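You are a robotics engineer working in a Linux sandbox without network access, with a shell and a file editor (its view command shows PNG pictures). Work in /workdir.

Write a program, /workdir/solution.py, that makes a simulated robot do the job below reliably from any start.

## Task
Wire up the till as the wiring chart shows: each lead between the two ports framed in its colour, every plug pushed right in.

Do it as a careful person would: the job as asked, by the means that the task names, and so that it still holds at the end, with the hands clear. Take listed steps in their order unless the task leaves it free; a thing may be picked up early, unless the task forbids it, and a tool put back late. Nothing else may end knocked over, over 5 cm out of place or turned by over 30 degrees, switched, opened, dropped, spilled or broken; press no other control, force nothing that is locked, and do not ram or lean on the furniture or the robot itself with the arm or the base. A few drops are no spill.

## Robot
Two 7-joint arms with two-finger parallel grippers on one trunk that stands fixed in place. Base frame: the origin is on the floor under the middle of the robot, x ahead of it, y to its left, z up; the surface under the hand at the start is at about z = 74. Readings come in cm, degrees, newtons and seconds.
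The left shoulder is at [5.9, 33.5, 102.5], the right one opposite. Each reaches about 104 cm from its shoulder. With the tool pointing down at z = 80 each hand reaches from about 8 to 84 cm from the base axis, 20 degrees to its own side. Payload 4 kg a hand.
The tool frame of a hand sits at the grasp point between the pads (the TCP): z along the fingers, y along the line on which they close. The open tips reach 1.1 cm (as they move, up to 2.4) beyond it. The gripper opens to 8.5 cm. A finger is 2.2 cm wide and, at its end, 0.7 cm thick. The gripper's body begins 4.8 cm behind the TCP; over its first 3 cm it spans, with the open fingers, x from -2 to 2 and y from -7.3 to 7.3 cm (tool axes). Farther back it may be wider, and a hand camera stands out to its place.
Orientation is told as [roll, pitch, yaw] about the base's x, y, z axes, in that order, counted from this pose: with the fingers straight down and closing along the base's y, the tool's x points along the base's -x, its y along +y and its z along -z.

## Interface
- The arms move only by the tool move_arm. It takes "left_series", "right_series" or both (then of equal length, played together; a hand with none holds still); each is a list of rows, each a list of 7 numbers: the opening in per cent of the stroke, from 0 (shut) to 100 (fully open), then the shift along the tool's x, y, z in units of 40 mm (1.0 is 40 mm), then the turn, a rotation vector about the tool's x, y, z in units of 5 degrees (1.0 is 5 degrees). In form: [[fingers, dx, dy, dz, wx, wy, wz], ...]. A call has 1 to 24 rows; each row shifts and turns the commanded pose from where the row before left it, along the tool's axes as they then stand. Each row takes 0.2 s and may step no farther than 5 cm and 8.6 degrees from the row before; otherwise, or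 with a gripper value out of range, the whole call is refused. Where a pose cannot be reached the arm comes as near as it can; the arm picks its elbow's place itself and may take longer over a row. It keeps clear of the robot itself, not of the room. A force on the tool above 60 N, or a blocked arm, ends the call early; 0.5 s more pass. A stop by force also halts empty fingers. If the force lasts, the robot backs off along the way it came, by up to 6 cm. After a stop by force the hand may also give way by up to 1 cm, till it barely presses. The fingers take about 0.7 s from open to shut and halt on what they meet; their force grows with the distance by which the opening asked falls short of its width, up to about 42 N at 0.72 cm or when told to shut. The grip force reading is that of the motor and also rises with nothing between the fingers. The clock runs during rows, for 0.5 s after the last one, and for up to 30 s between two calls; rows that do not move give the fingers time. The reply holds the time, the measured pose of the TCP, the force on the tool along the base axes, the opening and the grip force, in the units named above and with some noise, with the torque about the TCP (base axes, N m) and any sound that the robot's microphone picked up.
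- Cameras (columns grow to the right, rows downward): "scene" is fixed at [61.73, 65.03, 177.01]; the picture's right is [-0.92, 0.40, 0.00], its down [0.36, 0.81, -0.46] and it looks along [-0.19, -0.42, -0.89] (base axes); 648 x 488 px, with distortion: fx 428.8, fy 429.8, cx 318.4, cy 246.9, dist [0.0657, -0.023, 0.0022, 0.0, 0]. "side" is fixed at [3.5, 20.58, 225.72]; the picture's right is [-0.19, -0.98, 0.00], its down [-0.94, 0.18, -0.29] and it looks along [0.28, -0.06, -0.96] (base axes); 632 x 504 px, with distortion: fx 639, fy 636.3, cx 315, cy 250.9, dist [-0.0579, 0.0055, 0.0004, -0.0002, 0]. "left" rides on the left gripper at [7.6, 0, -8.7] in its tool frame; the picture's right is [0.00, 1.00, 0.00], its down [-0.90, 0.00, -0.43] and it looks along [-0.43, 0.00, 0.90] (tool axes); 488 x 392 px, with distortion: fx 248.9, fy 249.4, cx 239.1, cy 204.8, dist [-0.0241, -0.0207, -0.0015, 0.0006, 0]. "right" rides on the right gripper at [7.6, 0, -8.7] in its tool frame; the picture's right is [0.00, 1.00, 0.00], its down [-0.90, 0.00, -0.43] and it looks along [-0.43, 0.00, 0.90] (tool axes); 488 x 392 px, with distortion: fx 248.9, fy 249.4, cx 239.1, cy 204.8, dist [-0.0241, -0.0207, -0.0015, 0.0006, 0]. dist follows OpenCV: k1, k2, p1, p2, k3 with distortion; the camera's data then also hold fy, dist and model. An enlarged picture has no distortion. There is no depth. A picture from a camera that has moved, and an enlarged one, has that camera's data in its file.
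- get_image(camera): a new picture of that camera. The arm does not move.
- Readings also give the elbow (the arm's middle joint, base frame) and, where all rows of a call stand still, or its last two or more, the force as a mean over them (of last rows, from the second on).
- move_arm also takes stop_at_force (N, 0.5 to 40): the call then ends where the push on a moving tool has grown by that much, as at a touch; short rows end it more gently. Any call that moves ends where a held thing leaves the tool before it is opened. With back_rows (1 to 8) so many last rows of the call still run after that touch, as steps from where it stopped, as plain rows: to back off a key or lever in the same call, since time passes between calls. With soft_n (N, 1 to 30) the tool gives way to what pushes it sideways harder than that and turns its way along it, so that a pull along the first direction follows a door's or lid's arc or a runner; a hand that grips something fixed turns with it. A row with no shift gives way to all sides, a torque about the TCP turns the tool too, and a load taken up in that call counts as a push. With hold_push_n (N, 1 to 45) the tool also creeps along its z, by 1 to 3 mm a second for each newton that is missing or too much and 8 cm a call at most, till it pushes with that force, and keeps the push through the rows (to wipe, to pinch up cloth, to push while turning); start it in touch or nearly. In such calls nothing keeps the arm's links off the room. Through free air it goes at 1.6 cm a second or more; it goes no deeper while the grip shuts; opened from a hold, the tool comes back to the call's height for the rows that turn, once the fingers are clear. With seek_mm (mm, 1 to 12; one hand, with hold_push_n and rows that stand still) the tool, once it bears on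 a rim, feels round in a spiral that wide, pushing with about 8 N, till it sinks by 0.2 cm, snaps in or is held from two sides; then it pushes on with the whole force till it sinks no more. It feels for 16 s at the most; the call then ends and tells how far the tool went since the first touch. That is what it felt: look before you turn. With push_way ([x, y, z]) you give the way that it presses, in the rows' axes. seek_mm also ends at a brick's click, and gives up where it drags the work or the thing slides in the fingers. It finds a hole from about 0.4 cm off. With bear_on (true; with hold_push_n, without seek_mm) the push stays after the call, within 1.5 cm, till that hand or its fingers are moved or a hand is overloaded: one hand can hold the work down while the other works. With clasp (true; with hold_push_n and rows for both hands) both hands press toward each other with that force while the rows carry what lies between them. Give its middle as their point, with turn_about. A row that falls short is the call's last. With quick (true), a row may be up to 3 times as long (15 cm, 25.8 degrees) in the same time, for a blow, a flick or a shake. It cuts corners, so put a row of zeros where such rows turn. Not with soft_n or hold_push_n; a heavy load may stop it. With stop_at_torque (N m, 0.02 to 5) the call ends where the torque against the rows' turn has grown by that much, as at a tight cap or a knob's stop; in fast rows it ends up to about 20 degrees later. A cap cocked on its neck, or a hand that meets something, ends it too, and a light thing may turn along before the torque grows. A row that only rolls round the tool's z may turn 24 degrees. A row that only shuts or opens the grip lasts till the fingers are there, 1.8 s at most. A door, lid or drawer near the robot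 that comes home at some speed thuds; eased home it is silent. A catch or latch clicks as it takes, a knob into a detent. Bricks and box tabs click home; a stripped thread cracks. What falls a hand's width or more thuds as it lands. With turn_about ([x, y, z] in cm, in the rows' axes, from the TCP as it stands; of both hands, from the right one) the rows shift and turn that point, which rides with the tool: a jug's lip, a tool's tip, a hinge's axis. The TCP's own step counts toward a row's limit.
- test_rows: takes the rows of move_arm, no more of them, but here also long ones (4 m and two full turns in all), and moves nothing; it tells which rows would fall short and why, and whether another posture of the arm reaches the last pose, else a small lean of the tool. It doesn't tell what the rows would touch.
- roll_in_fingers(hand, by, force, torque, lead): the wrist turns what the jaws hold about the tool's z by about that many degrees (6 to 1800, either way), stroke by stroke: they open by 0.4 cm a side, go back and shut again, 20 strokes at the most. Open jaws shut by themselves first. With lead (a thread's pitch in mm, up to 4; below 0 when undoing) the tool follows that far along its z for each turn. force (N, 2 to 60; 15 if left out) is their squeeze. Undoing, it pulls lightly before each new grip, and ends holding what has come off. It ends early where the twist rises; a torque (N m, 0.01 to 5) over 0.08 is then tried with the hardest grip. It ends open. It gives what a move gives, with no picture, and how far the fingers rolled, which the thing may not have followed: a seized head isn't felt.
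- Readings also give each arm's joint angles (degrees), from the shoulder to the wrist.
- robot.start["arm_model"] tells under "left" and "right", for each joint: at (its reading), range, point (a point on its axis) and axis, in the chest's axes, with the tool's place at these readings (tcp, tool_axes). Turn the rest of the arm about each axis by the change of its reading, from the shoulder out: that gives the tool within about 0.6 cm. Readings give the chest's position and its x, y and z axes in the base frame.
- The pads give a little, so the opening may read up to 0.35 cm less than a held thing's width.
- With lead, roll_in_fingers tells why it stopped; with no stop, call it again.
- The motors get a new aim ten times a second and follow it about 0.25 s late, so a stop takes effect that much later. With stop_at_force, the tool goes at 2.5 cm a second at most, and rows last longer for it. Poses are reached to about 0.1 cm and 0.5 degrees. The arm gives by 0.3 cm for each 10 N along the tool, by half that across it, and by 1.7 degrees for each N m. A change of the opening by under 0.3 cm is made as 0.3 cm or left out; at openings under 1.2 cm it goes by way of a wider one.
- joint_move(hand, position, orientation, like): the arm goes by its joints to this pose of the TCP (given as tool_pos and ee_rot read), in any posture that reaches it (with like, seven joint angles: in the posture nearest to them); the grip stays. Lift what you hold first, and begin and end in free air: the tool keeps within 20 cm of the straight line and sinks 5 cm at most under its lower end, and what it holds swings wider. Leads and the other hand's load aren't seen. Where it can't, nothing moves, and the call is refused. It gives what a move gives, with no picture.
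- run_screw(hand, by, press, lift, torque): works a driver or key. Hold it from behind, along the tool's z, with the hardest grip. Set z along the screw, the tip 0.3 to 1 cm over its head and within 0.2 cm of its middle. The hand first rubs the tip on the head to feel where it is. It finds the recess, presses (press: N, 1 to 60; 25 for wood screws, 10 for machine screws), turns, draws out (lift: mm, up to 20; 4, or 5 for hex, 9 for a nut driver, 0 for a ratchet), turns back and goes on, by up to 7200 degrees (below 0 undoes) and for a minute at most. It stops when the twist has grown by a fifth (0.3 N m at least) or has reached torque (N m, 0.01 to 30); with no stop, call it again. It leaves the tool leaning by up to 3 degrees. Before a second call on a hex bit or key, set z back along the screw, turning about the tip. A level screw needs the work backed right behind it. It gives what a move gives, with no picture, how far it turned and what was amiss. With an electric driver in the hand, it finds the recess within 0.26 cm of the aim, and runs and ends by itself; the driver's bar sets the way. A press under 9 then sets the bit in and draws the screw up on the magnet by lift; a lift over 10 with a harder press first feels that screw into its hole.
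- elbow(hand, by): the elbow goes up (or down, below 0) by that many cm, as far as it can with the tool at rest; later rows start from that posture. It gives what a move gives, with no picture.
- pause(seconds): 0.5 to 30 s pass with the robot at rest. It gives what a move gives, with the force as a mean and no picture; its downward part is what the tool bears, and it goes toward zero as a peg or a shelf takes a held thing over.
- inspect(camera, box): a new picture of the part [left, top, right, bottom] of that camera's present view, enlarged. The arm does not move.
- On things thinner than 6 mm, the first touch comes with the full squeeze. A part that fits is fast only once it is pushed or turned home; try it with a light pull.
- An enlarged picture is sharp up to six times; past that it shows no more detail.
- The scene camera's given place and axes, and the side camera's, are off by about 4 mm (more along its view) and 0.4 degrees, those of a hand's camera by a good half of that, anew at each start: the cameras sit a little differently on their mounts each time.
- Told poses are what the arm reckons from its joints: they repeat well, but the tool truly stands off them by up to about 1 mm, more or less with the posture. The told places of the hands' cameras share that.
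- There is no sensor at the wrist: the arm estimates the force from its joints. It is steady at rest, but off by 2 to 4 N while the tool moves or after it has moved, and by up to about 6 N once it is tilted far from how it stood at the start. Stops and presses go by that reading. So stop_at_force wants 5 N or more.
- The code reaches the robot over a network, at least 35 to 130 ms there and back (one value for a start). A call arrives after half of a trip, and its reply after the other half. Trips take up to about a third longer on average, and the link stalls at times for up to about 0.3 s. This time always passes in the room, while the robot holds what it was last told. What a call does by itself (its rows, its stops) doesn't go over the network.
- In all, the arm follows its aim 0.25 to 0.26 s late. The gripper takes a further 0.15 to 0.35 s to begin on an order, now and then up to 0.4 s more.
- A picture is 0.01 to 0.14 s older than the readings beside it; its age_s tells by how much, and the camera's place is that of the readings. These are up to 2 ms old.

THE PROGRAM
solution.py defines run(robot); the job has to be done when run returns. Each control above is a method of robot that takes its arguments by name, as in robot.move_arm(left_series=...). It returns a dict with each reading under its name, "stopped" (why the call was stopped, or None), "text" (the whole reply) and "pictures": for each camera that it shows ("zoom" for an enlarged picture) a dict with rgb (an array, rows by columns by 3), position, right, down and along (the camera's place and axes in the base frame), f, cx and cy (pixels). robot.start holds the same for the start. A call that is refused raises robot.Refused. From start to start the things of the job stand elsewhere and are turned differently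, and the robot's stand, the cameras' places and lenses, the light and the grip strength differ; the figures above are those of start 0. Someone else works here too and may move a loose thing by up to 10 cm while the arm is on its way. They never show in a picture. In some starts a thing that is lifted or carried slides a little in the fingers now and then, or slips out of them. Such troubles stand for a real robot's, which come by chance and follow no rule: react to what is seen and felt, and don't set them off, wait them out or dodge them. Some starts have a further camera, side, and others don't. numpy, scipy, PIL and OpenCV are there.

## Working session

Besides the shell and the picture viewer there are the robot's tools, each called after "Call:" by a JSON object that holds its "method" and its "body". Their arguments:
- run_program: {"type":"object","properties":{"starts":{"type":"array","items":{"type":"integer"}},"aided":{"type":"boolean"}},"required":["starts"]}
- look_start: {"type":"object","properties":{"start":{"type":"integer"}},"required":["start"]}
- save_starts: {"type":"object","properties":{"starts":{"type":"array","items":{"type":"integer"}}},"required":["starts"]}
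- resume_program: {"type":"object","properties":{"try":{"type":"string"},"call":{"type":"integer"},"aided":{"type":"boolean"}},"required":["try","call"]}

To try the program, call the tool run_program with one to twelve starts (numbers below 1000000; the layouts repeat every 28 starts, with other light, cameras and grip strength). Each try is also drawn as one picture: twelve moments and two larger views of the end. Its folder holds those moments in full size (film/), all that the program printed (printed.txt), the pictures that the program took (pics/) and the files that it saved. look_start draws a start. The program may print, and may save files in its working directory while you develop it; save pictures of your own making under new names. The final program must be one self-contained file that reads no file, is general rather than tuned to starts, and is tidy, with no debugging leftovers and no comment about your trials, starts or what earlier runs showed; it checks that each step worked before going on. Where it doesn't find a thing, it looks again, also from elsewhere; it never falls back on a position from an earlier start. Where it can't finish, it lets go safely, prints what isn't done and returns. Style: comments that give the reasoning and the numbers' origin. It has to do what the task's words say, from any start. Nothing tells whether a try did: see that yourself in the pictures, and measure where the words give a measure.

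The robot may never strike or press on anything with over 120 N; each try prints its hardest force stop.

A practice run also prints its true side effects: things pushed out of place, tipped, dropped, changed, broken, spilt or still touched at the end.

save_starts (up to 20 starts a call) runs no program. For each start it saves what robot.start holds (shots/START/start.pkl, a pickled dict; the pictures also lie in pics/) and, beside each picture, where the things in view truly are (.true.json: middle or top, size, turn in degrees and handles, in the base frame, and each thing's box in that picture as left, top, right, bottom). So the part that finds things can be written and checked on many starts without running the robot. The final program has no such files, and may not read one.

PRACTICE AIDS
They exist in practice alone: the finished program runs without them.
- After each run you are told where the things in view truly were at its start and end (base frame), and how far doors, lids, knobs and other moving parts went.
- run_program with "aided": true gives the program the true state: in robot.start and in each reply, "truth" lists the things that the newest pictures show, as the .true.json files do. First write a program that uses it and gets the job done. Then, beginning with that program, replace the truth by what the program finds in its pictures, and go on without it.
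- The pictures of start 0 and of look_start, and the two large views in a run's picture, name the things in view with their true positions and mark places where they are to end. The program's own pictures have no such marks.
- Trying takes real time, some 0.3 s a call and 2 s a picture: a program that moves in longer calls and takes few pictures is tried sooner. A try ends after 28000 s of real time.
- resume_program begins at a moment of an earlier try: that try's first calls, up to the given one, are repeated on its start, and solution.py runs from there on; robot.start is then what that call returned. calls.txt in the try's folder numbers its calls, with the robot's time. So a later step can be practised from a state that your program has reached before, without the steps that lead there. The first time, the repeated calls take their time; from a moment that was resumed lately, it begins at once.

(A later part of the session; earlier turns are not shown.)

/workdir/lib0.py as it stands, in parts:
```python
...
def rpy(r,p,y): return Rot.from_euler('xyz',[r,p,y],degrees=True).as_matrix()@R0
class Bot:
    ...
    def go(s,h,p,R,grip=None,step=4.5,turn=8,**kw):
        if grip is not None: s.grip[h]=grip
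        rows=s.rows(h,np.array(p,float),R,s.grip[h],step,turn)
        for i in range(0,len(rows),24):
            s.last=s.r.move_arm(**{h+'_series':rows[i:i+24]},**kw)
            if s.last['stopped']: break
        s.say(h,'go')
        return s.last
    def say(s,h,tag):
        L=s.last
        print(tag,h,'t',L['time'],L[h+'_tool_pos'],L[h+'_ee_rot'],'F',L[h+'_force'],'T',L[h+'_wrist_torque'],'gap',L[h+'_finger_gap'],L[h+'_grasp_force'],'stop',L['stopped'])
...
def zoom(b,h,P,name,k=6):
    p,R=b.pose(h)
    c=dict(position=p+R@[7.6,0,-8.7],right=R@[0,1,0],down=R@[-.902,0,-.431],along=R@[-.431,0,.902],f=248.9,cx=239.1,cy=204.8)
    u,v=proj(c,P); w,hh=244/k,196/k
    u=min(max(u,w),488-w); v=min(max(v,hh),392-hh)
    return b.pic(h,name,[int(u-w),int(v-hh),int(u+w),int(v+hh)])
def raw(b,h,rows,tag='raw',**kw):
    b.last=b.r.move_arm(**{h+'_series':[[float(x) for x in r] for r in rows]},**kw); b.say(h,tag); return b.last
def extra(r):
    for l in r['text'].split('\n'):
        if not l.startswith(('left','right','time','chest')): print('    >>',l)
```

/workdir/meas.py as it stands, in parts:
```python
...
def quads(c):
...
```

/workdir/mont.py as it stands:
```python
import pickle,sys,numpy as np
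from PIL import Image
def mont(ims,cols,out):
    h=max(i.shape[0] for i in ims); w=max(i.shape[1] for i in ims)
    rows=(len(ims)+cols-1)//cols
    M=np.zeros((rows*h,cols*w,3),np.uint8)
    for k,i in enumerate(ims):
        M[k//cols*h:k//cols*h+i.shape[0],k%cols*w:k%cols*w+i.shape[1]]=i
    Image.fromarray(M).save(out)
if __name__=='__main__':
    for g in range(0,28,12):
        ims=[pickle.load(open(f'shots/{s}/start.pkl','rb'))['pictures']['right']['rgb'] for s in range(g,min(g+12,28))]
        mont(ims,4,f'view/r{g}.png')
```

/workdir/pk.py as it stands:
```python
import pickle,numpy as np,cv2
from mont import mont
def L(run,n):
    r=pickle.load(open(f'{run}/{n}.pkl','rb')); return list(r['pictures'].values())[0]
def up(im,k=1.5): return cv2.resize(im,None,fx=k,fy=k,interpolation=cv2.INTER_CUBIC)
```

```bash
cd /workdir; ls runs; python3 -c "
from pk import *
import glob
Rs=sorted(glob.glob('runs/*'))[-8:]
mont([L(R,n)['rgb'] for R in Rs[:4] for n in 'right_s left_s right_t left_f'.split()],4,'view/a.png')
for R in Rs: print(R,[[int(np.percentile(L(R,h+n)['rgb'][:60,:,1],50)) for n in ('_f0','_f')] for h in ('right','left')])
"
```

```text
003_start0
004_start0
005_start0
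006_start0
007_start0
008_start14
008_start30
008_start43
008_start5
008_start53
008_start57
008_start6
008_start9
runs/008_start14 [[151, 147], [150, 150]]
runs/008_start30 [[192, 212], [184, 184]]
runs/008_start43 [[144, 153], [177, 178]]
runs/008_start5 [[190, 156], [155, 159]]
runs/008_start53 [[166, 152], [157, 163]]
runs/008_start57 [[159, 160], [149, 157]]
runs/008_start6 [[168, 175], [201, 219]]
runs/008_start9 [[186, 186], [191, 204]]
```

View /workdir/view/a.png

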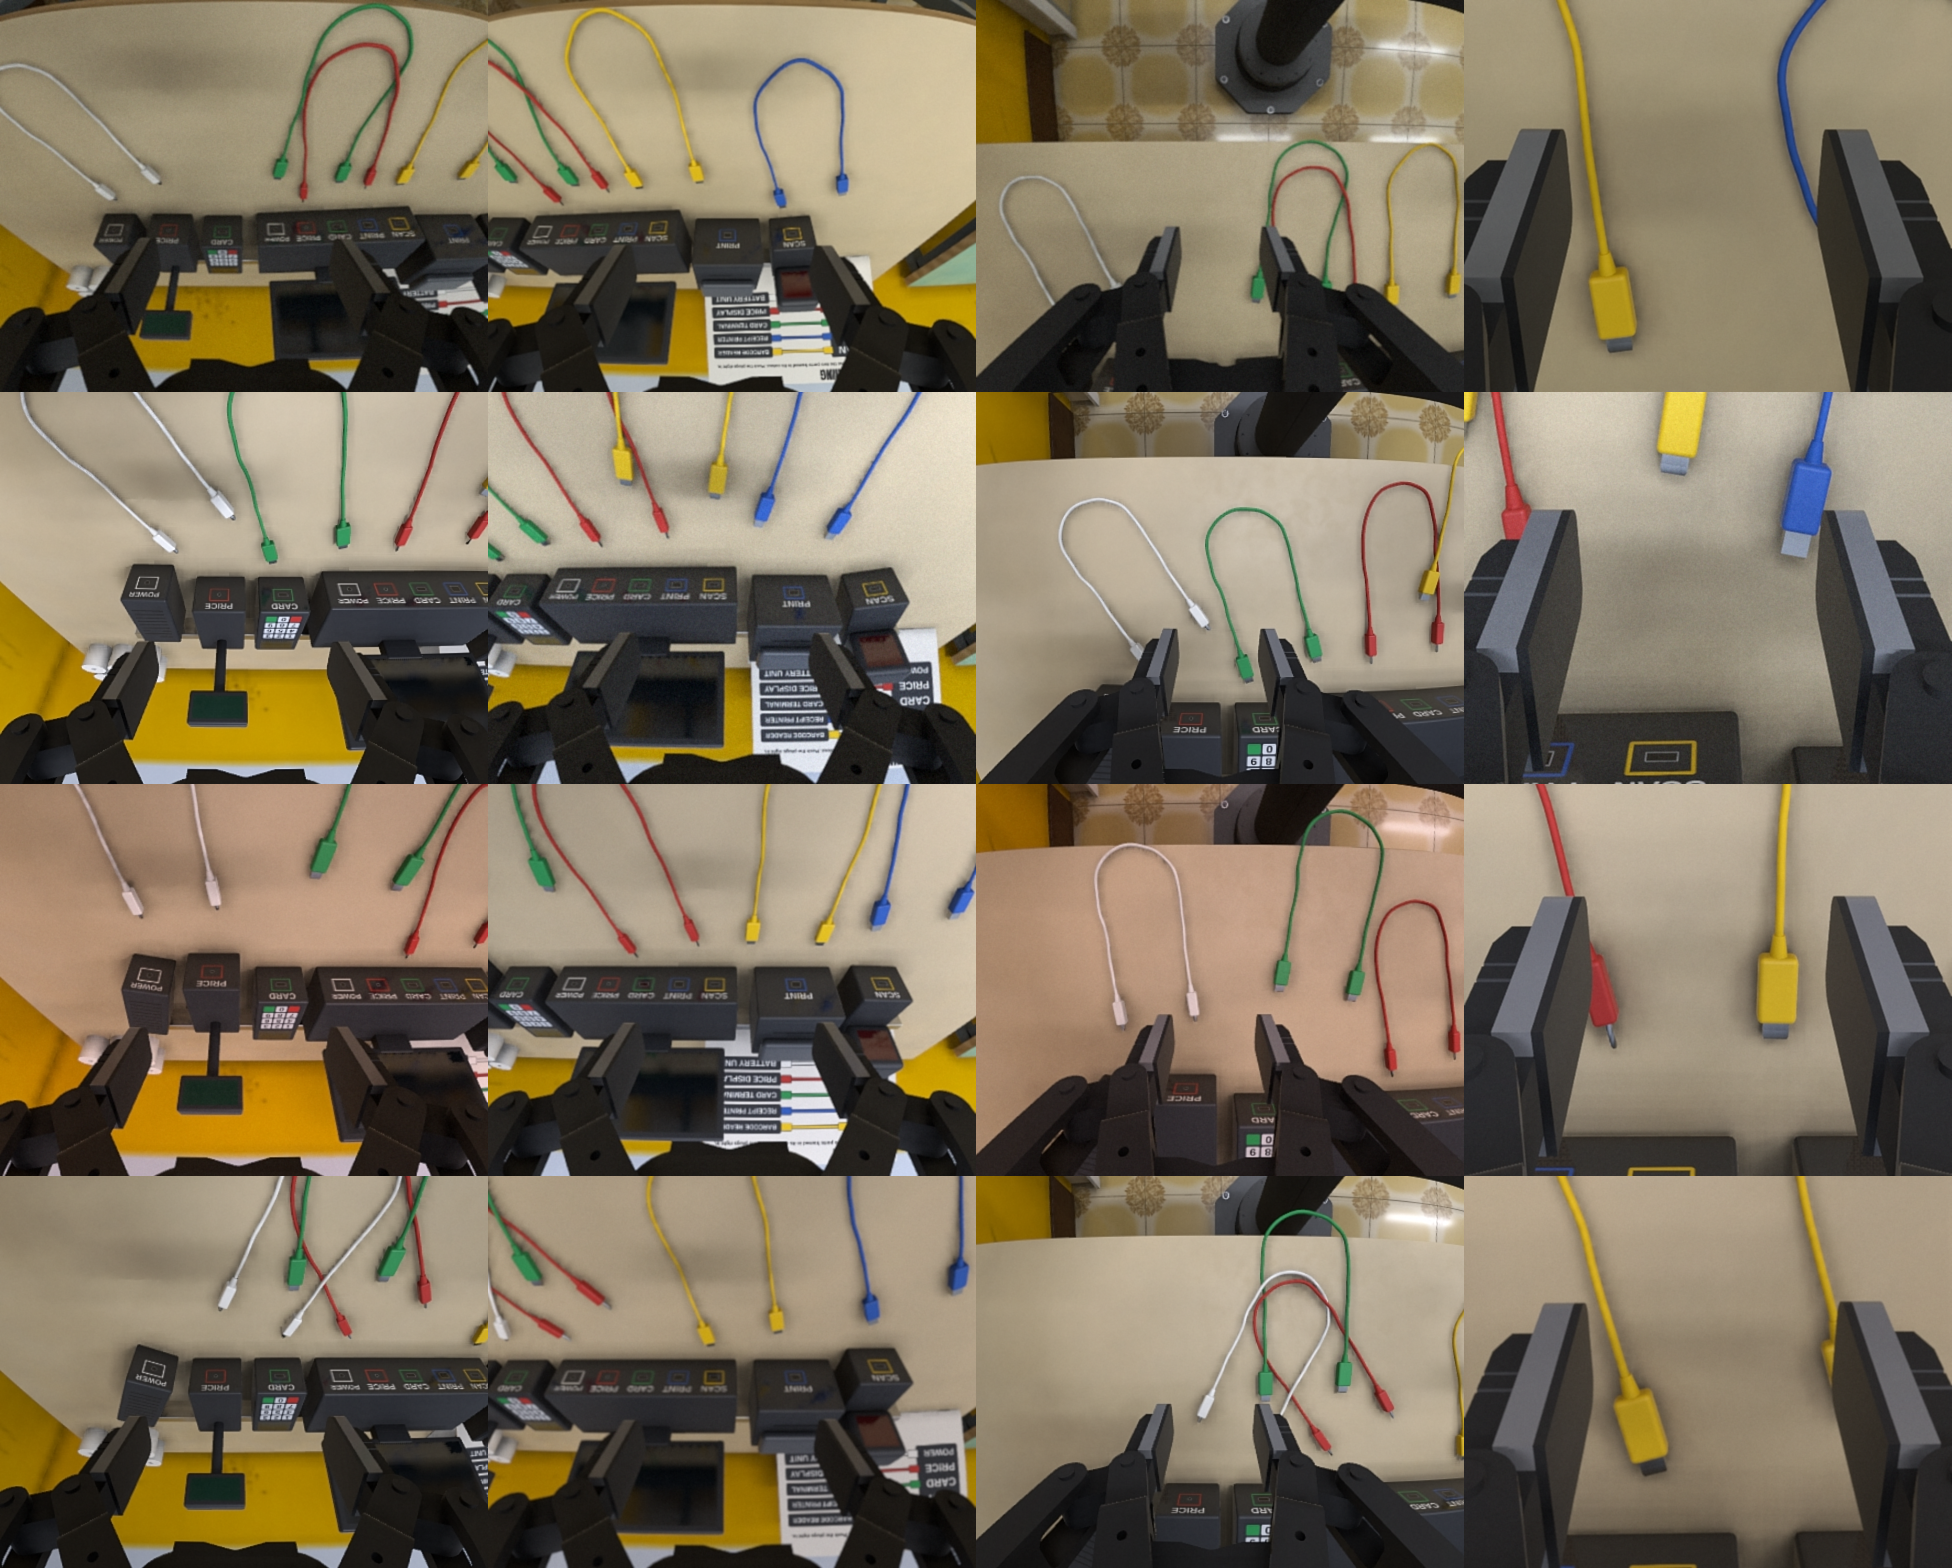

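```bash
cd /workdir; cat > t1.py <<'E'
from pk import *
import json,glob
def proj(c,P):
    d=np.asarray(P)-c['position']; z=d@c['along']; x=(d@c['right'])/z; y=(d@c['down'])/z
    if 'dist' in c:
        k1,k2,p1,p2,k3=c['dist']; r=x*x+y*y; s=1+k1*r+k2*r*r
        x,y=x*s+2*p1*x*y+p2*(r+2*x*x),y*s+p1*(r+2*y*y)+2*p2*x*y
    return np.stack([c['cx']+c['f']*x, c['cy']+c.get('fy',c['f'])*y],-1)
out={}
for s in range(28):
    d=pickle.load(open(f'shots/{s}/start.pkl','rb'))
    for h in ('left','right'):
        c=d['pictures'][h]; im=c['rgb'].astype(float)
        for t in json.load(open(f'shots/{s}/pics/000_{h}.true.json'))['things']:
            if 'plug' not in t['name']: continue
            u,v=proj(c,np.array(t['centre'])+[0,0,.4]).round().astype(int)
            if not(20<u<468 and 20<v<230): continue
            col=np.median(im[v-1:v+2,u-1:u+2].reshape(-1,3),0); tab=np.median(im[v-20:v+20,u-20:u+20].reshape(-1,3),0)
            l=np.log((col+8)/(tab+8)); out.setdefault(t['name'],[]).append([l[0]-l[1],l[2]-l[1],l[1],l.max(),*np.log(tab[[0,2]]/tab[1]),tab.max()])
np.set_printoptions(precision=2,suppress=True,linewidth=150)
for k,v in out.items():
    print(k,len(v)); print(np.percentile(v,[0,5,50,95,100],axis=0))
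E
python3 t1.py
```

```text
yellow plug 103
[[ -0.08  -1.34   0.02   0.11   0.01  -0.31 106.  ]
 [  0.05  -1.23   0.08   0.16   0.03  -0.28 132.  ]
 [  0.08  -1.02   0.14   0.21   0.08  -0.19 158.  ]
 [  0.09  -0.78   0.21   0.28   0.13  -0.12 198.2 ]
 [  0.09  -0.58   0.24   0.32   0.19  -0.09 236.  ]]
blue plug 64
[[ -0.59   0.45  -0.57   0.11   0.    -0.2  101.  ]
 [ -0.57   0.59  -0.53   0.16   0.02  -0.18 125.3 ]
 [ -0.48   0.71  -0.47   0.23   0.07  -0.1  159.5 ]
 [ -0.39   0.76  -0.35   0.28   0.12  -0.   191.85]
 [ -0.3    0.77  -0.25   0.31   0.17   0.04 213.5 ]]
green plug 99
[[ -1.06  -0.33  -0.18  -0.18  -0.02  -0.41  83.  ]
 [ -0.99  -0.3   -0.14  -0.14   0.01  -0.24 115.8 ]
 [ -0.91  -0.27  -0.1   -0.1    0.07  -0.16 152.  ]
 [ -0.72  -0.2   -0.01  -0.01   0.12  -0.09 180.  ]
 [ -0.62  -0.05   0.06   0.06   0.17  -0.07 193.  ]]
red plug 105
[[  0.25   0.03  -1.13  -0.26   0.01  -0.26 103.  ]
 [  0.63   0.06  -0.95  -0.09   0.03  -0.24 123.2 ]
 [  0.84   0.13  -0.85  -0.01   0.09  -0.15 153.  ]
 [  0.92   0.16  -0.63   0.06   0.14  -0.09 188.  ]
 [  0.96   0.24  -0.23   0.12   0.21  -0.07 234.  ]]
white plug 62
[[ -0.1    0.1   -0.02   0.08   0.    -0.23  80.  ]
 [ -0.1    0.13   0.22   0.38   0.01  -0.22 115.05]
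 [ -0.08   0.17   0.32   0.49   0.07  -0.16 143.5 ]
 [ -0.06   0.19   0.37   0.55   0.13  -0.09 183.95]
 [ -0.02   0.2    0.39   0.58   0.15  -0.08 192.  ]]
```

```bash
cd /workdir; cat lib0.py > solution.py; cat >> solution.py <<'E'
def run(robot):
    b=Bot(robot); h='right'; b.grip[h]=0
    R=rpy(0,-15,0); way=[float(v) for v in R.T@[1,0,0]]
    def at(p):
        b.say,s=(lambda *a:None),b.say
        for i in range(2): b.go(h,p,R,step=0.3)
        b.say=s; b.say(h,'at')
    def out():
        r=raw(b,h,[[0,*(R.T@np.array([-.25,0,0])/4),0,0,0]]*14,'pull'); extra(r)
    for dy,dz,seek,f in ((0,0,None,20),(0,0,4,20),(0,.3,4,20),(.3,-.2,4,10),(0.14,0.14,None,20),(-0.14,-.14,None,20)):
        print('---',dy,dz,seek,f)
        at([52.2,dy,80.17+dz])
        kw=dict(seek_mm=seek) if seek else {}
        r=raw(b,h,[[0]*7]*(3 if seek else 10),'push',hold_push_n=f,push_way=way,**kw); extra(r)
        r=raw(b,h,[[0]*7]*2,'after'); extra(r)
        out()
    at([52.2,0,80.17]); zoom(b,h,(55,0,78.3),'z0',3)
E
```

```text
(no output)
```

Call:
{"method": "resume_program", "body": {"try": "005_start0", "call": 52}}

```text
start 0: the program ran to its end; ended at 126 s after 33 calls; force stops 0; side effects: tw green lead a is still touched; picture: runs/009_start0/film.png
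truly, at the start (base frame, cm): yellow lead middle [30.1, 14.5, 74.3]; yellow plug middle [43.2, 10.6, 74.5], turned -87.0 degrees; yellow plug middle [42.3, 20.5, 74.5], turned -85.0 degrees; blue lead middle [29.5, 27.2, 74.3]; blue plug middle [43.2, 28.5, 74.7], turned -63.0 degrees; blue plug middle [38.7, 37.4, 74.7], turned -63.0 degrees; green lead middle [36.4, -16.9, 74.3]; green plug middle [48.6, -11.0, 74.5], turned -86.0 degrees; green plug middle [49.3, -20.9, 74.5], turned -86.0 degrees; red lead middle [37.0, 4.2, 74.3]; red plug middle [50.4, 7.9, 74.6], turned -96.0 degrees; red plug middle [49.3, -2.1, 74.6], turned -96.0 degrees; white lead middle [36.3, -32.5, 74.3]; white plug middle [48.6, -26.7, 74.6], turned -86.0 degrees; white plug middle [49.3, -36.6, 74.6], turned -86.0 degrees; card terminal middle [63.0, -20.5, 77.6], turned -90.0 degrees
truly, at the end (base frame, cm): yellow lead middle [30.1, 14.5, 74.3]; yellow plug middle [43.2, 10.6, 74.5], turned -87.0 degrees; yellow plug middle [42.3, 20.5, 74.5], turned -85.0 degrees; blue lead middle [29.5, 27.2, 74.3]; blue plug middle [43.2, 28.5, 74.7], turned -63.0 degrees; blue plug middle [38.7, 37.4, 74.7], turned -63.0 degrees; green lead middle [39.9, -7.8, 75.1]; green plug middle [53.5, 0.0, 78.0], turned -90.0 degrees; green plug middle [49.5, -20.7, 74.5], turned -116.0 degrees; red lead middle [37.0, 4.2, 74.3]; red plug middle [50.4, 7.9, 74.6], turned -96.0 degrees; red plug middle [49.3, -2.1, 74.6], turned -96.0 degrees; white lead middle [36.3, -32.5, 74.3]; white plug middle [48.6, -26.7, 74.6], turned -86.0 degrees; white plug middle [49.3, -36.6, 74.6], turned -86.0 degrees; till middle [63.1, 0.0, 86.0], turned -90.0 degrees
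es; the commanded pose is now the measured one
    >> the right tool went since the first touch: [0.59, 0.01, -0.05]
    >> stopped in row 3 (right hand): it sank and bears again, or is held from two sides; the commanded pose is now the measured one
after right t 81.0 [53.2, 0.05, 80.44] [-0.6, -12.7, 0.2] F [-0.1, -0.3, -0.2] T [0.11, 0.0, 0.0] gap 1.79 41.8 stop None
pull right t 84.3 [49.82, 0.07, 80.5] [-0.6, -12.5, 0.2] F [0.6, -0.5, 0.2] T [0.12, 0.01, 0.15] gap 1.79 41.9 stop None
--- 0.3 -0.2 4 10
at right t 87.4 [52.2, 0.33, 80.03] [0.0, -15.0, 0.1] F [1.2, -0.5, -1.3] T [0.03, 0.06, 0.0] gap 1.79 41.6 stop None
push right t 100.4 [53.08, -0.04, 80.32] [0.2, -14.6, 0.3] F [0.2, -0.2, -0.6] T [0.1, -0.2, 0.15] gap 1.79 41.6 stop stopped in row 3 (right hand): it sank and bears again, or is held from two sides; the commanded pose is now the measured one
    >> the right tool went since the first touch: [0.46, -0.44, 0.34]
    >> stopped in row 3 (right hand): it sank and bears again, or is held from two sides; the commanded pose is now the measured one
after right t 101.3 [53.08, -0.04, 80.32] [0.2, -14.6, 0.3] F [0.1, -0.5, -0.5] T [0.09, -0.23, 0.15] gap 1.79 41.5 stop None
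pull right t 104.6 [49.69, -0.04, 80.3] [0.2, -14.6, 0.3] F [1.2, 0.3, -0.9] T [-0.04, -0.08, -0.01] gap 1.79 41.7 stop None
--- 0.14 0.14 None 20
at right t 107.7 [52.2, 0.11, 80.34] [0.0, -15.1, -0.1] F [0.3, -0.3, -0.5] T [0.04, -0.07, -0.03] gap 1.79 41.5 stop None
push right t 110.2 [52.72, 0.26, 80.3] [-0.3, -13.8, 0.5] F [-19.5, -3.7, 6.5] T [0.06, 0.32, -0.02] gap 1.79 41.6 stop None
after right t 111.2 [52.72, 0.26, 80.3] [-0.3, -13.8, 0.5] F [-19.5, -3.6, 6.4] T [0.05, 0.31, -0.02] gap 1.79 41.9 stop None
pull right t 114.5 [50.51, 0.19, 80.27] [0.0, -15.1, 0.2] F [-0.2, -0.1, 0.1] T [0.04, -0.21, 0.08] gap 1.79 41.7 stop None
--- -0.14 -0.14 None 20
at right t 117.0 [52.21, -0.08, 80.04] [0.0, -15.1, -0.3] F [1.4, -0.1, -0.2] T [-0.05, 0.08, 0.02] gap 1.79 42.4 stop None
push right t 119.5 [52.76, -0.07, 80.18] [-0.5, -13.8, 0.1] F [-20.9, -4.4, 6.4] T [-0.33, 0.03, -0.04] gap 1.79 42.0 stop None
after right t 120.5 [52.76, -0.07, 80.18] [-0.5, -13.8, 0.1] F [-20.9, -4.4, 6.5] T [-0.32, 0.02, -0.03] gap 1.79 42.2 stop None
pull right t 123.8 [50.47, -0.08, 80.03] [-0.1, -14.7, -0.5] F [1.1, 0.0, -1.0] T [0.07, 0.1, -0.13] gap 1.79 41.9 stop None
at right t 126.3 [52.17, -0.02, 80.18] [-0.1, -14.7, 0.1] F [1.1, -0.6, 0.2] T [0.13, -0.01, 0.03] gap 1.79 41.7 stop None
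```

```bash
cd /workdir; head -32 runs/009*/printed.txt
```

```text
--- 0 0 None 20
at right t 54.0 [52.16, 0.0, 80.15] [0.0, -15.1, 0.2] F [1.4, -0.2, -0.7] T [0.03, 0.03, 0.09] gap 1.79 42.1 stop None
push right t 56.5 [53.53, 0.05, 80.21] [-0.6, -14.0, 0.3] F [-20.1, -4.4, 8.6] T [-0.16, 0.09, -0.13] gap 1.79 41.6 stop None
    >> heard: snap
after right t 57.5 [53.53, 0.05, 80.21] [-0.6, -14.1, 0.3] F [-20.0, -4.4, 8.5] T [-0.17, 0.08, -0.14] gap 1.79 41.7 stop None
pull right t 60.9 [51.28, -0.02, 80.09] [-0.2, -15.0, 0.2] F [0.7, -0.7, 1.0] T [0.33, 0.0, 0.02] gap 1.79 41.5 stop None
    >> heard: pop
--- 0 0 4 20
at right t 63.0 [52.18, -0.04, 80.18] [0.2, -15.1, 0.0] F [-0.1, -0.8, -0.2] T [0.17, -0.14, 0.05] gap 1.79 42.2 stop None
push right t 68.9 [53.58, 0.03, 80.33] [0.4, -12.4, 0.0] F [0.3, -0.1, -1.3] T [0.17, 0.08, -0.01] gap 1.79 41.7 stop stopped in row 3 (right hand): it sank and bears again, or is held from two sides; the commanded pose is now the measured one
    >> the right tool went since the first touch: [0.76, -0.03, 0.15]
    >> heard: snap
    >> stopped in row 3 (right hand): it sank and bears again, or is held from two sides; the commanded pose is now the measured one
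after right t 69.9 [53.58, 0.03, 80.33] [0.4, -12.4, 0.0] F [0.7, -0.1, -1.2] T [0.18, 0.08, -0.01] gap 1.79 41.6 stop None
pull right t 73.2 [50.21, 0.07, 80.41] [0.3, -12.3, 0.0] F [0.9, -0.7, 0.9] T [0.1, 0.05, 0.08] gap 1.79 41.2 stop None
    >> heard: pop
--- 0 0.3 4 20
at right t 75.9 [52.17, 0.05, 80.45] [-0.2, -15.3, 0.0] F [0.9, -0.7, -2.0] T [0.05, -0.15, 0.11] gap 1.79 41.7 stop None
push right t 80.0 [53.2, 0.05, 80.43] [-0.6, -12.7, 0.3] F [-0.1, 0.0, -0.6] T [0.13, 0.0, -0.02] gap 1.79 41.9 stop stopped in row 3 (right hand): it sank and bears again, or is held from two sides; the commanded pose is now the measured one
    >> the right tool went since the first touch: [0.59, 0.01, -0.05]
    >> stopped in row 3 (right hand): it sank and bears again, or is held from two sides; the commanded pose is now the measured one
after right t 81.0 [53.2, 0.05, 80.44] [-0.6, -12.7, 0.2] F [-0.1, -0.3, -0.2] T [0.11, 0.0, 0.0] gap 1.79 41.8 stop None
pull right t 84.3 [49.82, 0.07, 80.5] [-0.6, -12.5, 0.2] F [0.6, -0.5, 0.2] T [0.12, 0.01, 0.15] gap 1.79 41.9 stop None
--- 0.3 -0.2 4 10
at right t 87.4 [52.2, 0.33, 80.03] [0.0, -15.0, 0.1] F [1.2, -0.5, -1.3] T [0.03, 0.06, 0.0] gap 1.79 41.6 stop None
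push right t 100.4 [53.08, -0.04, 80.32] [0.2, -14.6, 0.3] F [0.2, -0.2, -0.6] T [0.1, -0.2, 0.15] gap 1.79 41.6 stop stopped in row 3 (right hand): it sank and bears again, or is held from two sides; the commanded pose is now the measured one
    >> the right tool went since the first touch: [0.46, -0.44, 0.34]
    >> stopped in row 3 (right hand): it sank and bears again, or is held from two sides; the commanded pose is now the measured one
after right t 101.3 [53.08, -0.04, 80.32] [0.2, -14.6, 0.3] F [0.1, -0.5, -0.5] T [0.09, -0.23, 0.15] gap 1.79 41.5 stop None
pull right t 104.6 [49.69, -0.04, 80.3] [0.2, -14.6, 0.3] F [1.2, 0.3, -0.9] T [-0.04, -0.08, -0.01] gap 1.79 41.7 stop None
--- 0.14 0.14 None 20
at right t 107.7 [52.2, 0.11, 80.34] [0.0, -15.1, -0.1] F [0.3, -0.3, -0.5] T [0.04, -0.07, -0.03] gap 1.79 41.5 stop None
```

```bash
cd /workdir; cat > meas3.py <<'E'
from pk import *
from meas import quads,proj,ray
from scipy.optimize import least_squares
ims=[]
for k in 'tw tr tg tb ty bat card print'.split():
    c=L('runs/004_start0',k+'_a'); q=np.mean(quads(c),0)
    H=cv2.getPerspectiveTransform(np.float32(q),np.float32([[-1.4,-1.1],[1.4,-1.1],[1.4,1.1],[-1.4,1.1]])*100+np.float32([180,150]))
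    im=cv2.warpPerspective(c['rgb'],H,(360,300),flags=cv2.INTER_CUBIC); ims.append(im)
    g=im.max(2).astype(float)
    from scipy.signal import find_peaks
    for prof,o in ((g[143:158].mean(0),180),(g[:,173:188].mean(1),150)):
        pk,_=find_peaks(prof,prominence=25); out=[]
        for p in pk:
            if abs(p-o)>145 and o==150: continue
            a,b=max(p-18,0),p+19; w=np.clip(prof[a:b]-(prof[p]+prof[a:b].min())/2,0,None)>0
            out.append((round((np.arange(a,a+len(w))[w].mean()-o)/100,3),int(w.sum())))
        print(k,[(float(a),b) for a,b in out])
mont(ims,4,'view/a.png')
E
sed -i 's/^for k in .bat price card tg print scan..split():/for k in []:/; s/^for k in .tw tr tg tb ty..split():/for k in []:/' meas.py; python3 meas3.py
python3 -c "
from pk import *
c=L('runs/008_start14','left_f'); print({k:v for k,v in c.items() if k!='rgb'})
r=pickle.load(open('runs/008_start14/left_state.pkl','rb')); print(r['text'])
mont([up(c['rgb'],2),up(L('runs/008_start9','right_f')['rgb'],2)],2,'view/b.png')
"
```

```text
tw [(-1.4, 19), (-0.36, 7), (0.355, 6), (1.4, 19)]
tw [(-1.1, 19), (-0.365, 6), (0.34, 7), (1.1, 19)]
tr [(-1.4, 19), (-0.26, 7), (0.255, 8), (1.4, 19)]
tr [(-1.095, 20), (-0.265, 6), (0.235, 8), (1.1, 19)]
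tg [(-1.4, 19), (-0.695, 6), (0.7, 7), (1.395, 20)]
tg [(-1.1, 19), (-0.325, 6), (0.305, 6), (1.1, 19)]
tb [(-1.4, 19), (-0.665, 6), (0.695, 6), (1.4, 19)]
tb [(-1.1, 19), (-0.505, 8), (0.475, 8), (1.095, 20)]
ty [(-1.4, 19), (-0.685, 6), (0.71, 7), (1.4, 19)]
ty [(-1.1, 19), (-0.325, 6), (0.305, 6), (1.1, 19)]
bat [(-1.4, 17), (-0.355, 6), (0.365, 6), (1.4, 19)]
bat [(-1.1, 19), (-0.37, 5), (0.335, 6), (1.1, 17)]
card [(-1.395, 18), (-0.685, 6), (0.69, 7), (1.4, 19)]
card [(-1.1, 19), (-0.325, 6), (0.295, 6), (1.1, 19)]
print [(-1.4, 21), (-0.675, 6), (0.69, 7), (1.395, 20)]
print [(-1.1, 21), (-0.505, 8), (0.475, 8), (1.1, 21)]
{'position': array([ 39.84,  18.09, 107.37]), 'right': array([ 0.0067,  1.    , -0.0046]), 'down': array([ 0.9825, -0.0058,  0.1863]), 'along': array([ 0.1863, -0.0058, -0.9825]), 'f': 750.6, 'cx': 241.3, 'cy': 45.6, 'age_s': 0.04}
time: 12.2
left_tool_pos: [44.97, 17.99, 97.04]
left_ee_rot: [-0.3, 14.7, -0.4]
left_force: [-0.5, 0.5, -1.4]
left_mean force: [-0.56, 0.48, -1.21]
left_wrist_torque: [-0.17, 0.0, 0.04]
left_finger_gap: 4.32
left_grasp_force: 0.1
left_joint angles: [2.8, 31.0, -23.8, 83.9, 5.8, 80.8, 153.9]
left_elbow: [27.4, 32.59, 138.71]
right_tool_pos: [45.01, -22.0, 100.0]
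right_ee_rot: [0.0, -0.1, 0.2]
right_force: [2.9, -0.6, -1.8]
right_mean force: [2.87, -0.67, -1.79]
right_wrist_torque: [0.13, 0.38, 0.02]
right_finger_gap: 8.51
right_grasp_force: 0.0
right_joint angles: [-19.6, 22.8, -49.4, 95.6, 18.3, 70.0, 146.3]
right_elbow: [20.71, -38.99, 141.49]
left joints allow a turn about the tool's z of: [70.0, -360.0]
chest position: [-0.02, -0.01, 102.48]
chest axes: [[1.0, 0.0, 0.0], [0.0, 1.0, 0.0], [0.0, 0.0, 1.0]]
```

View /workdir/view/b.png

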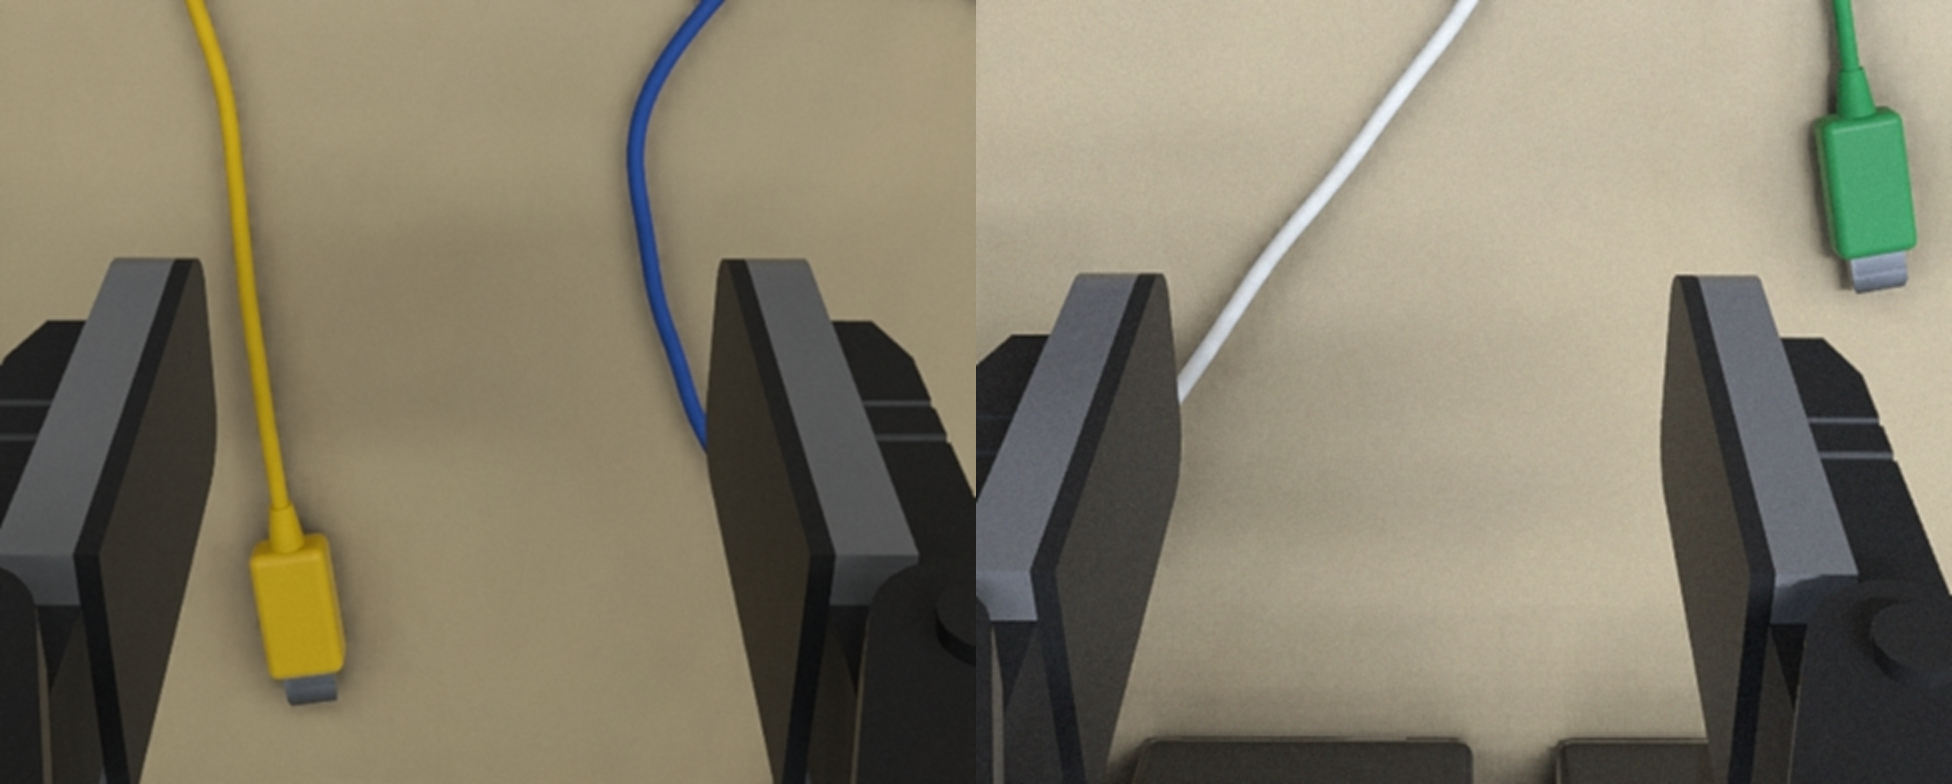

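```bash
cd /workdir; ls; cat lib0.py; cat pk.py mont.py kin.py; ls runs; ls shots/0 shots/0/pics
```

```text
kin.py
lib0.py
meas.py
meas2.py
meas3.py
mont.py
pics
pk.py
runs
shots
solution.py
start0
t1.py
view
import numpy as np, pickle, cv2
from scipy.spatial.transform import Rotation as Rot
R0=np.diag([-1.,1,-1])
def rpy(r,p,y): return Rot.from_euler('xyz',[r,p,y],degrees=True).as_matrix()@R0
class Bot:
    def __init__(s,robot):
        s.r=robot; s.last=robot.start; s.grip={'left':100,'right':100}; s.n=0
    def pose(s,h): return np.array(s.last[h+'_tool_pos']),rpy(*s.last[h+'_ee_rot'])
    def rows(s,h,p,R,grip,step=4.5,turn=8):
        p0,Ra=s.pose(h); w=Rot.from_matrix(Ra.T@R).as_rotvec()
        n=max(1,int(np.ceil(max(np.linalg.norm(p-p0)/step,np.degrees(np.linalg.norm(w))/turn))))
        out=[]
        for i in range(n):
            Ri=Ra@Rot.from_rotvec(w*i/n).as_matrix()
            out.append([grip,*(Ri.T@(p-p0)/n/4),*(np.degrees(w)/n/5)])
        return [[float(v) for v in r] for r in out]
    def go(s,h,p,R,grip=None,step=4.5,turn=8,**kw):
        if grip is not None: s.grip[h]=grip
        rows=s.rows(h,np.array(p,float),R,s.grip[h],step,turn)
        for i in range(0,len(rows),24):
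            s.last=s.r.move_arm(**{h+'_series':rows[i:i+24]},**kw)
            if s.last['stopped']: break
        s.say(h,'go')
        return s.last
    def say(s,h,tag):
        L=s.last
        print(tag,h,'t',L['time'],L[h+'_tool_pos'],L[h+'_ee_rot'],'F',L[h+'_force'],'T',L[h+'_wrist_torque'],'gap',L[h+'_finger_gap'],L[h+'_grasp_force'],'stop',L['stopped'])
    def pic(s,h,name,box=None):
        r=s.r.get_image(camera=h) if box is None else s.r.inspect(camera=h,box=box)
        pickle.dump(r,open(name+'.pkl','wb'))
        return r
def proj(c,P):
    d=np.array(P)-c['position']; z=d@c['along']
    return c['cx']+c['f']*(d@c['right'])/z, c['cy']+c['f']*(d@c['down'])/z
def zoom(b,h,P,name,k=6):
    p,R=b.pose(h)
    c=dict(position=p+R@[7.6,0,-8.7],right=R@[0,1,0],down=R@[-.902,0,-.431],along=R@[-.431,0,.902],f=248.9,cx=239.1,cy=204.8)
    u,v=proj(c,P); w,hh=244/k,196/k
    u=min(max(u,w),488-w); v=min(max(v,hh),392-hh)
    return b.pic(h,name,[int(u-w),int(v-hh),int(u+w),int(v+hh)])
def raw(b,h,rows,tag='raw',**kw):
    b.last=b.r.move_arm(**{h+'_series':[[float(x) for x in r] for r in rows]},**kw); b.say(h,tag); return b.last
def extra(r):
    for l in r['text'].split('\n'):
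        if not l.startswith(('left','right','time','chest')): print('    >>',l)
import pickle,numpy as np,cv2
from mont import mont
def L(run,n):
    r=pickle.load(open(f'{run}/{n}.pkl','rb')); return list(r['pictures'].values())[0]
def up(im,k=1.5): return cv2.resize(im,None,fx=k,fy=k,interpolation=cv2.INTER_CUBIC)
import pickle,sys,numpy as np
from PIL import Image
def mont(ims,cols,out):
    h=max(i.shape[0] for i in ims); w=max(i.shape[1] for i in ims)
    rows=(len(ims)+cols-1)//cols
    M=np.zeros((rows*h,cols*w,3),np.uint8)
    for k,i in enumerate(ims):
        M[k//cols*h:k//cols*h+i.shape[0],k%cols*w:k%cols*w+i.shape[1]]=i
    Image.fromarray(M).save(out)
if __name__=='__main__':
    for g in range(0,28,12):
        ims=[pickle.load(open(f'shots/{s}/start.pkl','rb'))['pictures']['right']['rgb'] for s in range(g,min(g+12,28))]
        mont(ims,4,f'view/r{g}.png')
import pickle,numpy as np
from scipy.spatial.transform import Rotation as Rot
from lib0 import rpy
d=pickle.load(open('shots/0/start.pkl','rb'))
def fk(h,q):
    m=d['arm_model'][h]; R=np.eye(3); t=np.array(d['chest position'],float); pts=[];axs=[]
    for p,a,dq in zip(m['point'],m['axis'],np.array(q)-m['at']):
        p=np.array(p); a=np.array(a); pts.append(R@p+t); axs.append(R@a)
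        Q=Rot.from_rotvec(a*np.radians(dq)).as_matrix(); t=t+R@(p-Q@p); R=R@Q
    return R@m['tcp']+t, R@np.array(m['tool_axes']).T, np.array(pts), np.array(axs)
if __name__=='__main__':
    p,R,pts,ax=fk('right',[27.8, 43.6, -12.7, 106.0, 44.7, 25.4, 103.8]); print(p,R.round(2)); print(pts.round(1))
    p,R,pts,ax=fk('right',[0]*7); print(p,R.round(2)); print(pts.round(1),ax.round(2))
    p,R,pts,ax=fk('left',[0]*7); print(p,R.round(2)); print(pts.round(1),ax.round(2))
003_start0
004_start0
005_start0
006_start0
007_start0
008_start14
008_start30
008_start43
008_start5
008_start53
008_start57
008_start6
008_start9
009_start0
shots/0:
pics
start.pkl

shots/0/pics:
000_left.json
000_left.png
000_left.true.json
000_right.json
000_right.png
000_right.true.json
000_scene.json
000_scene.png
000_scene.true.json
000_side.json
000_side.png
000_side.true.json
```

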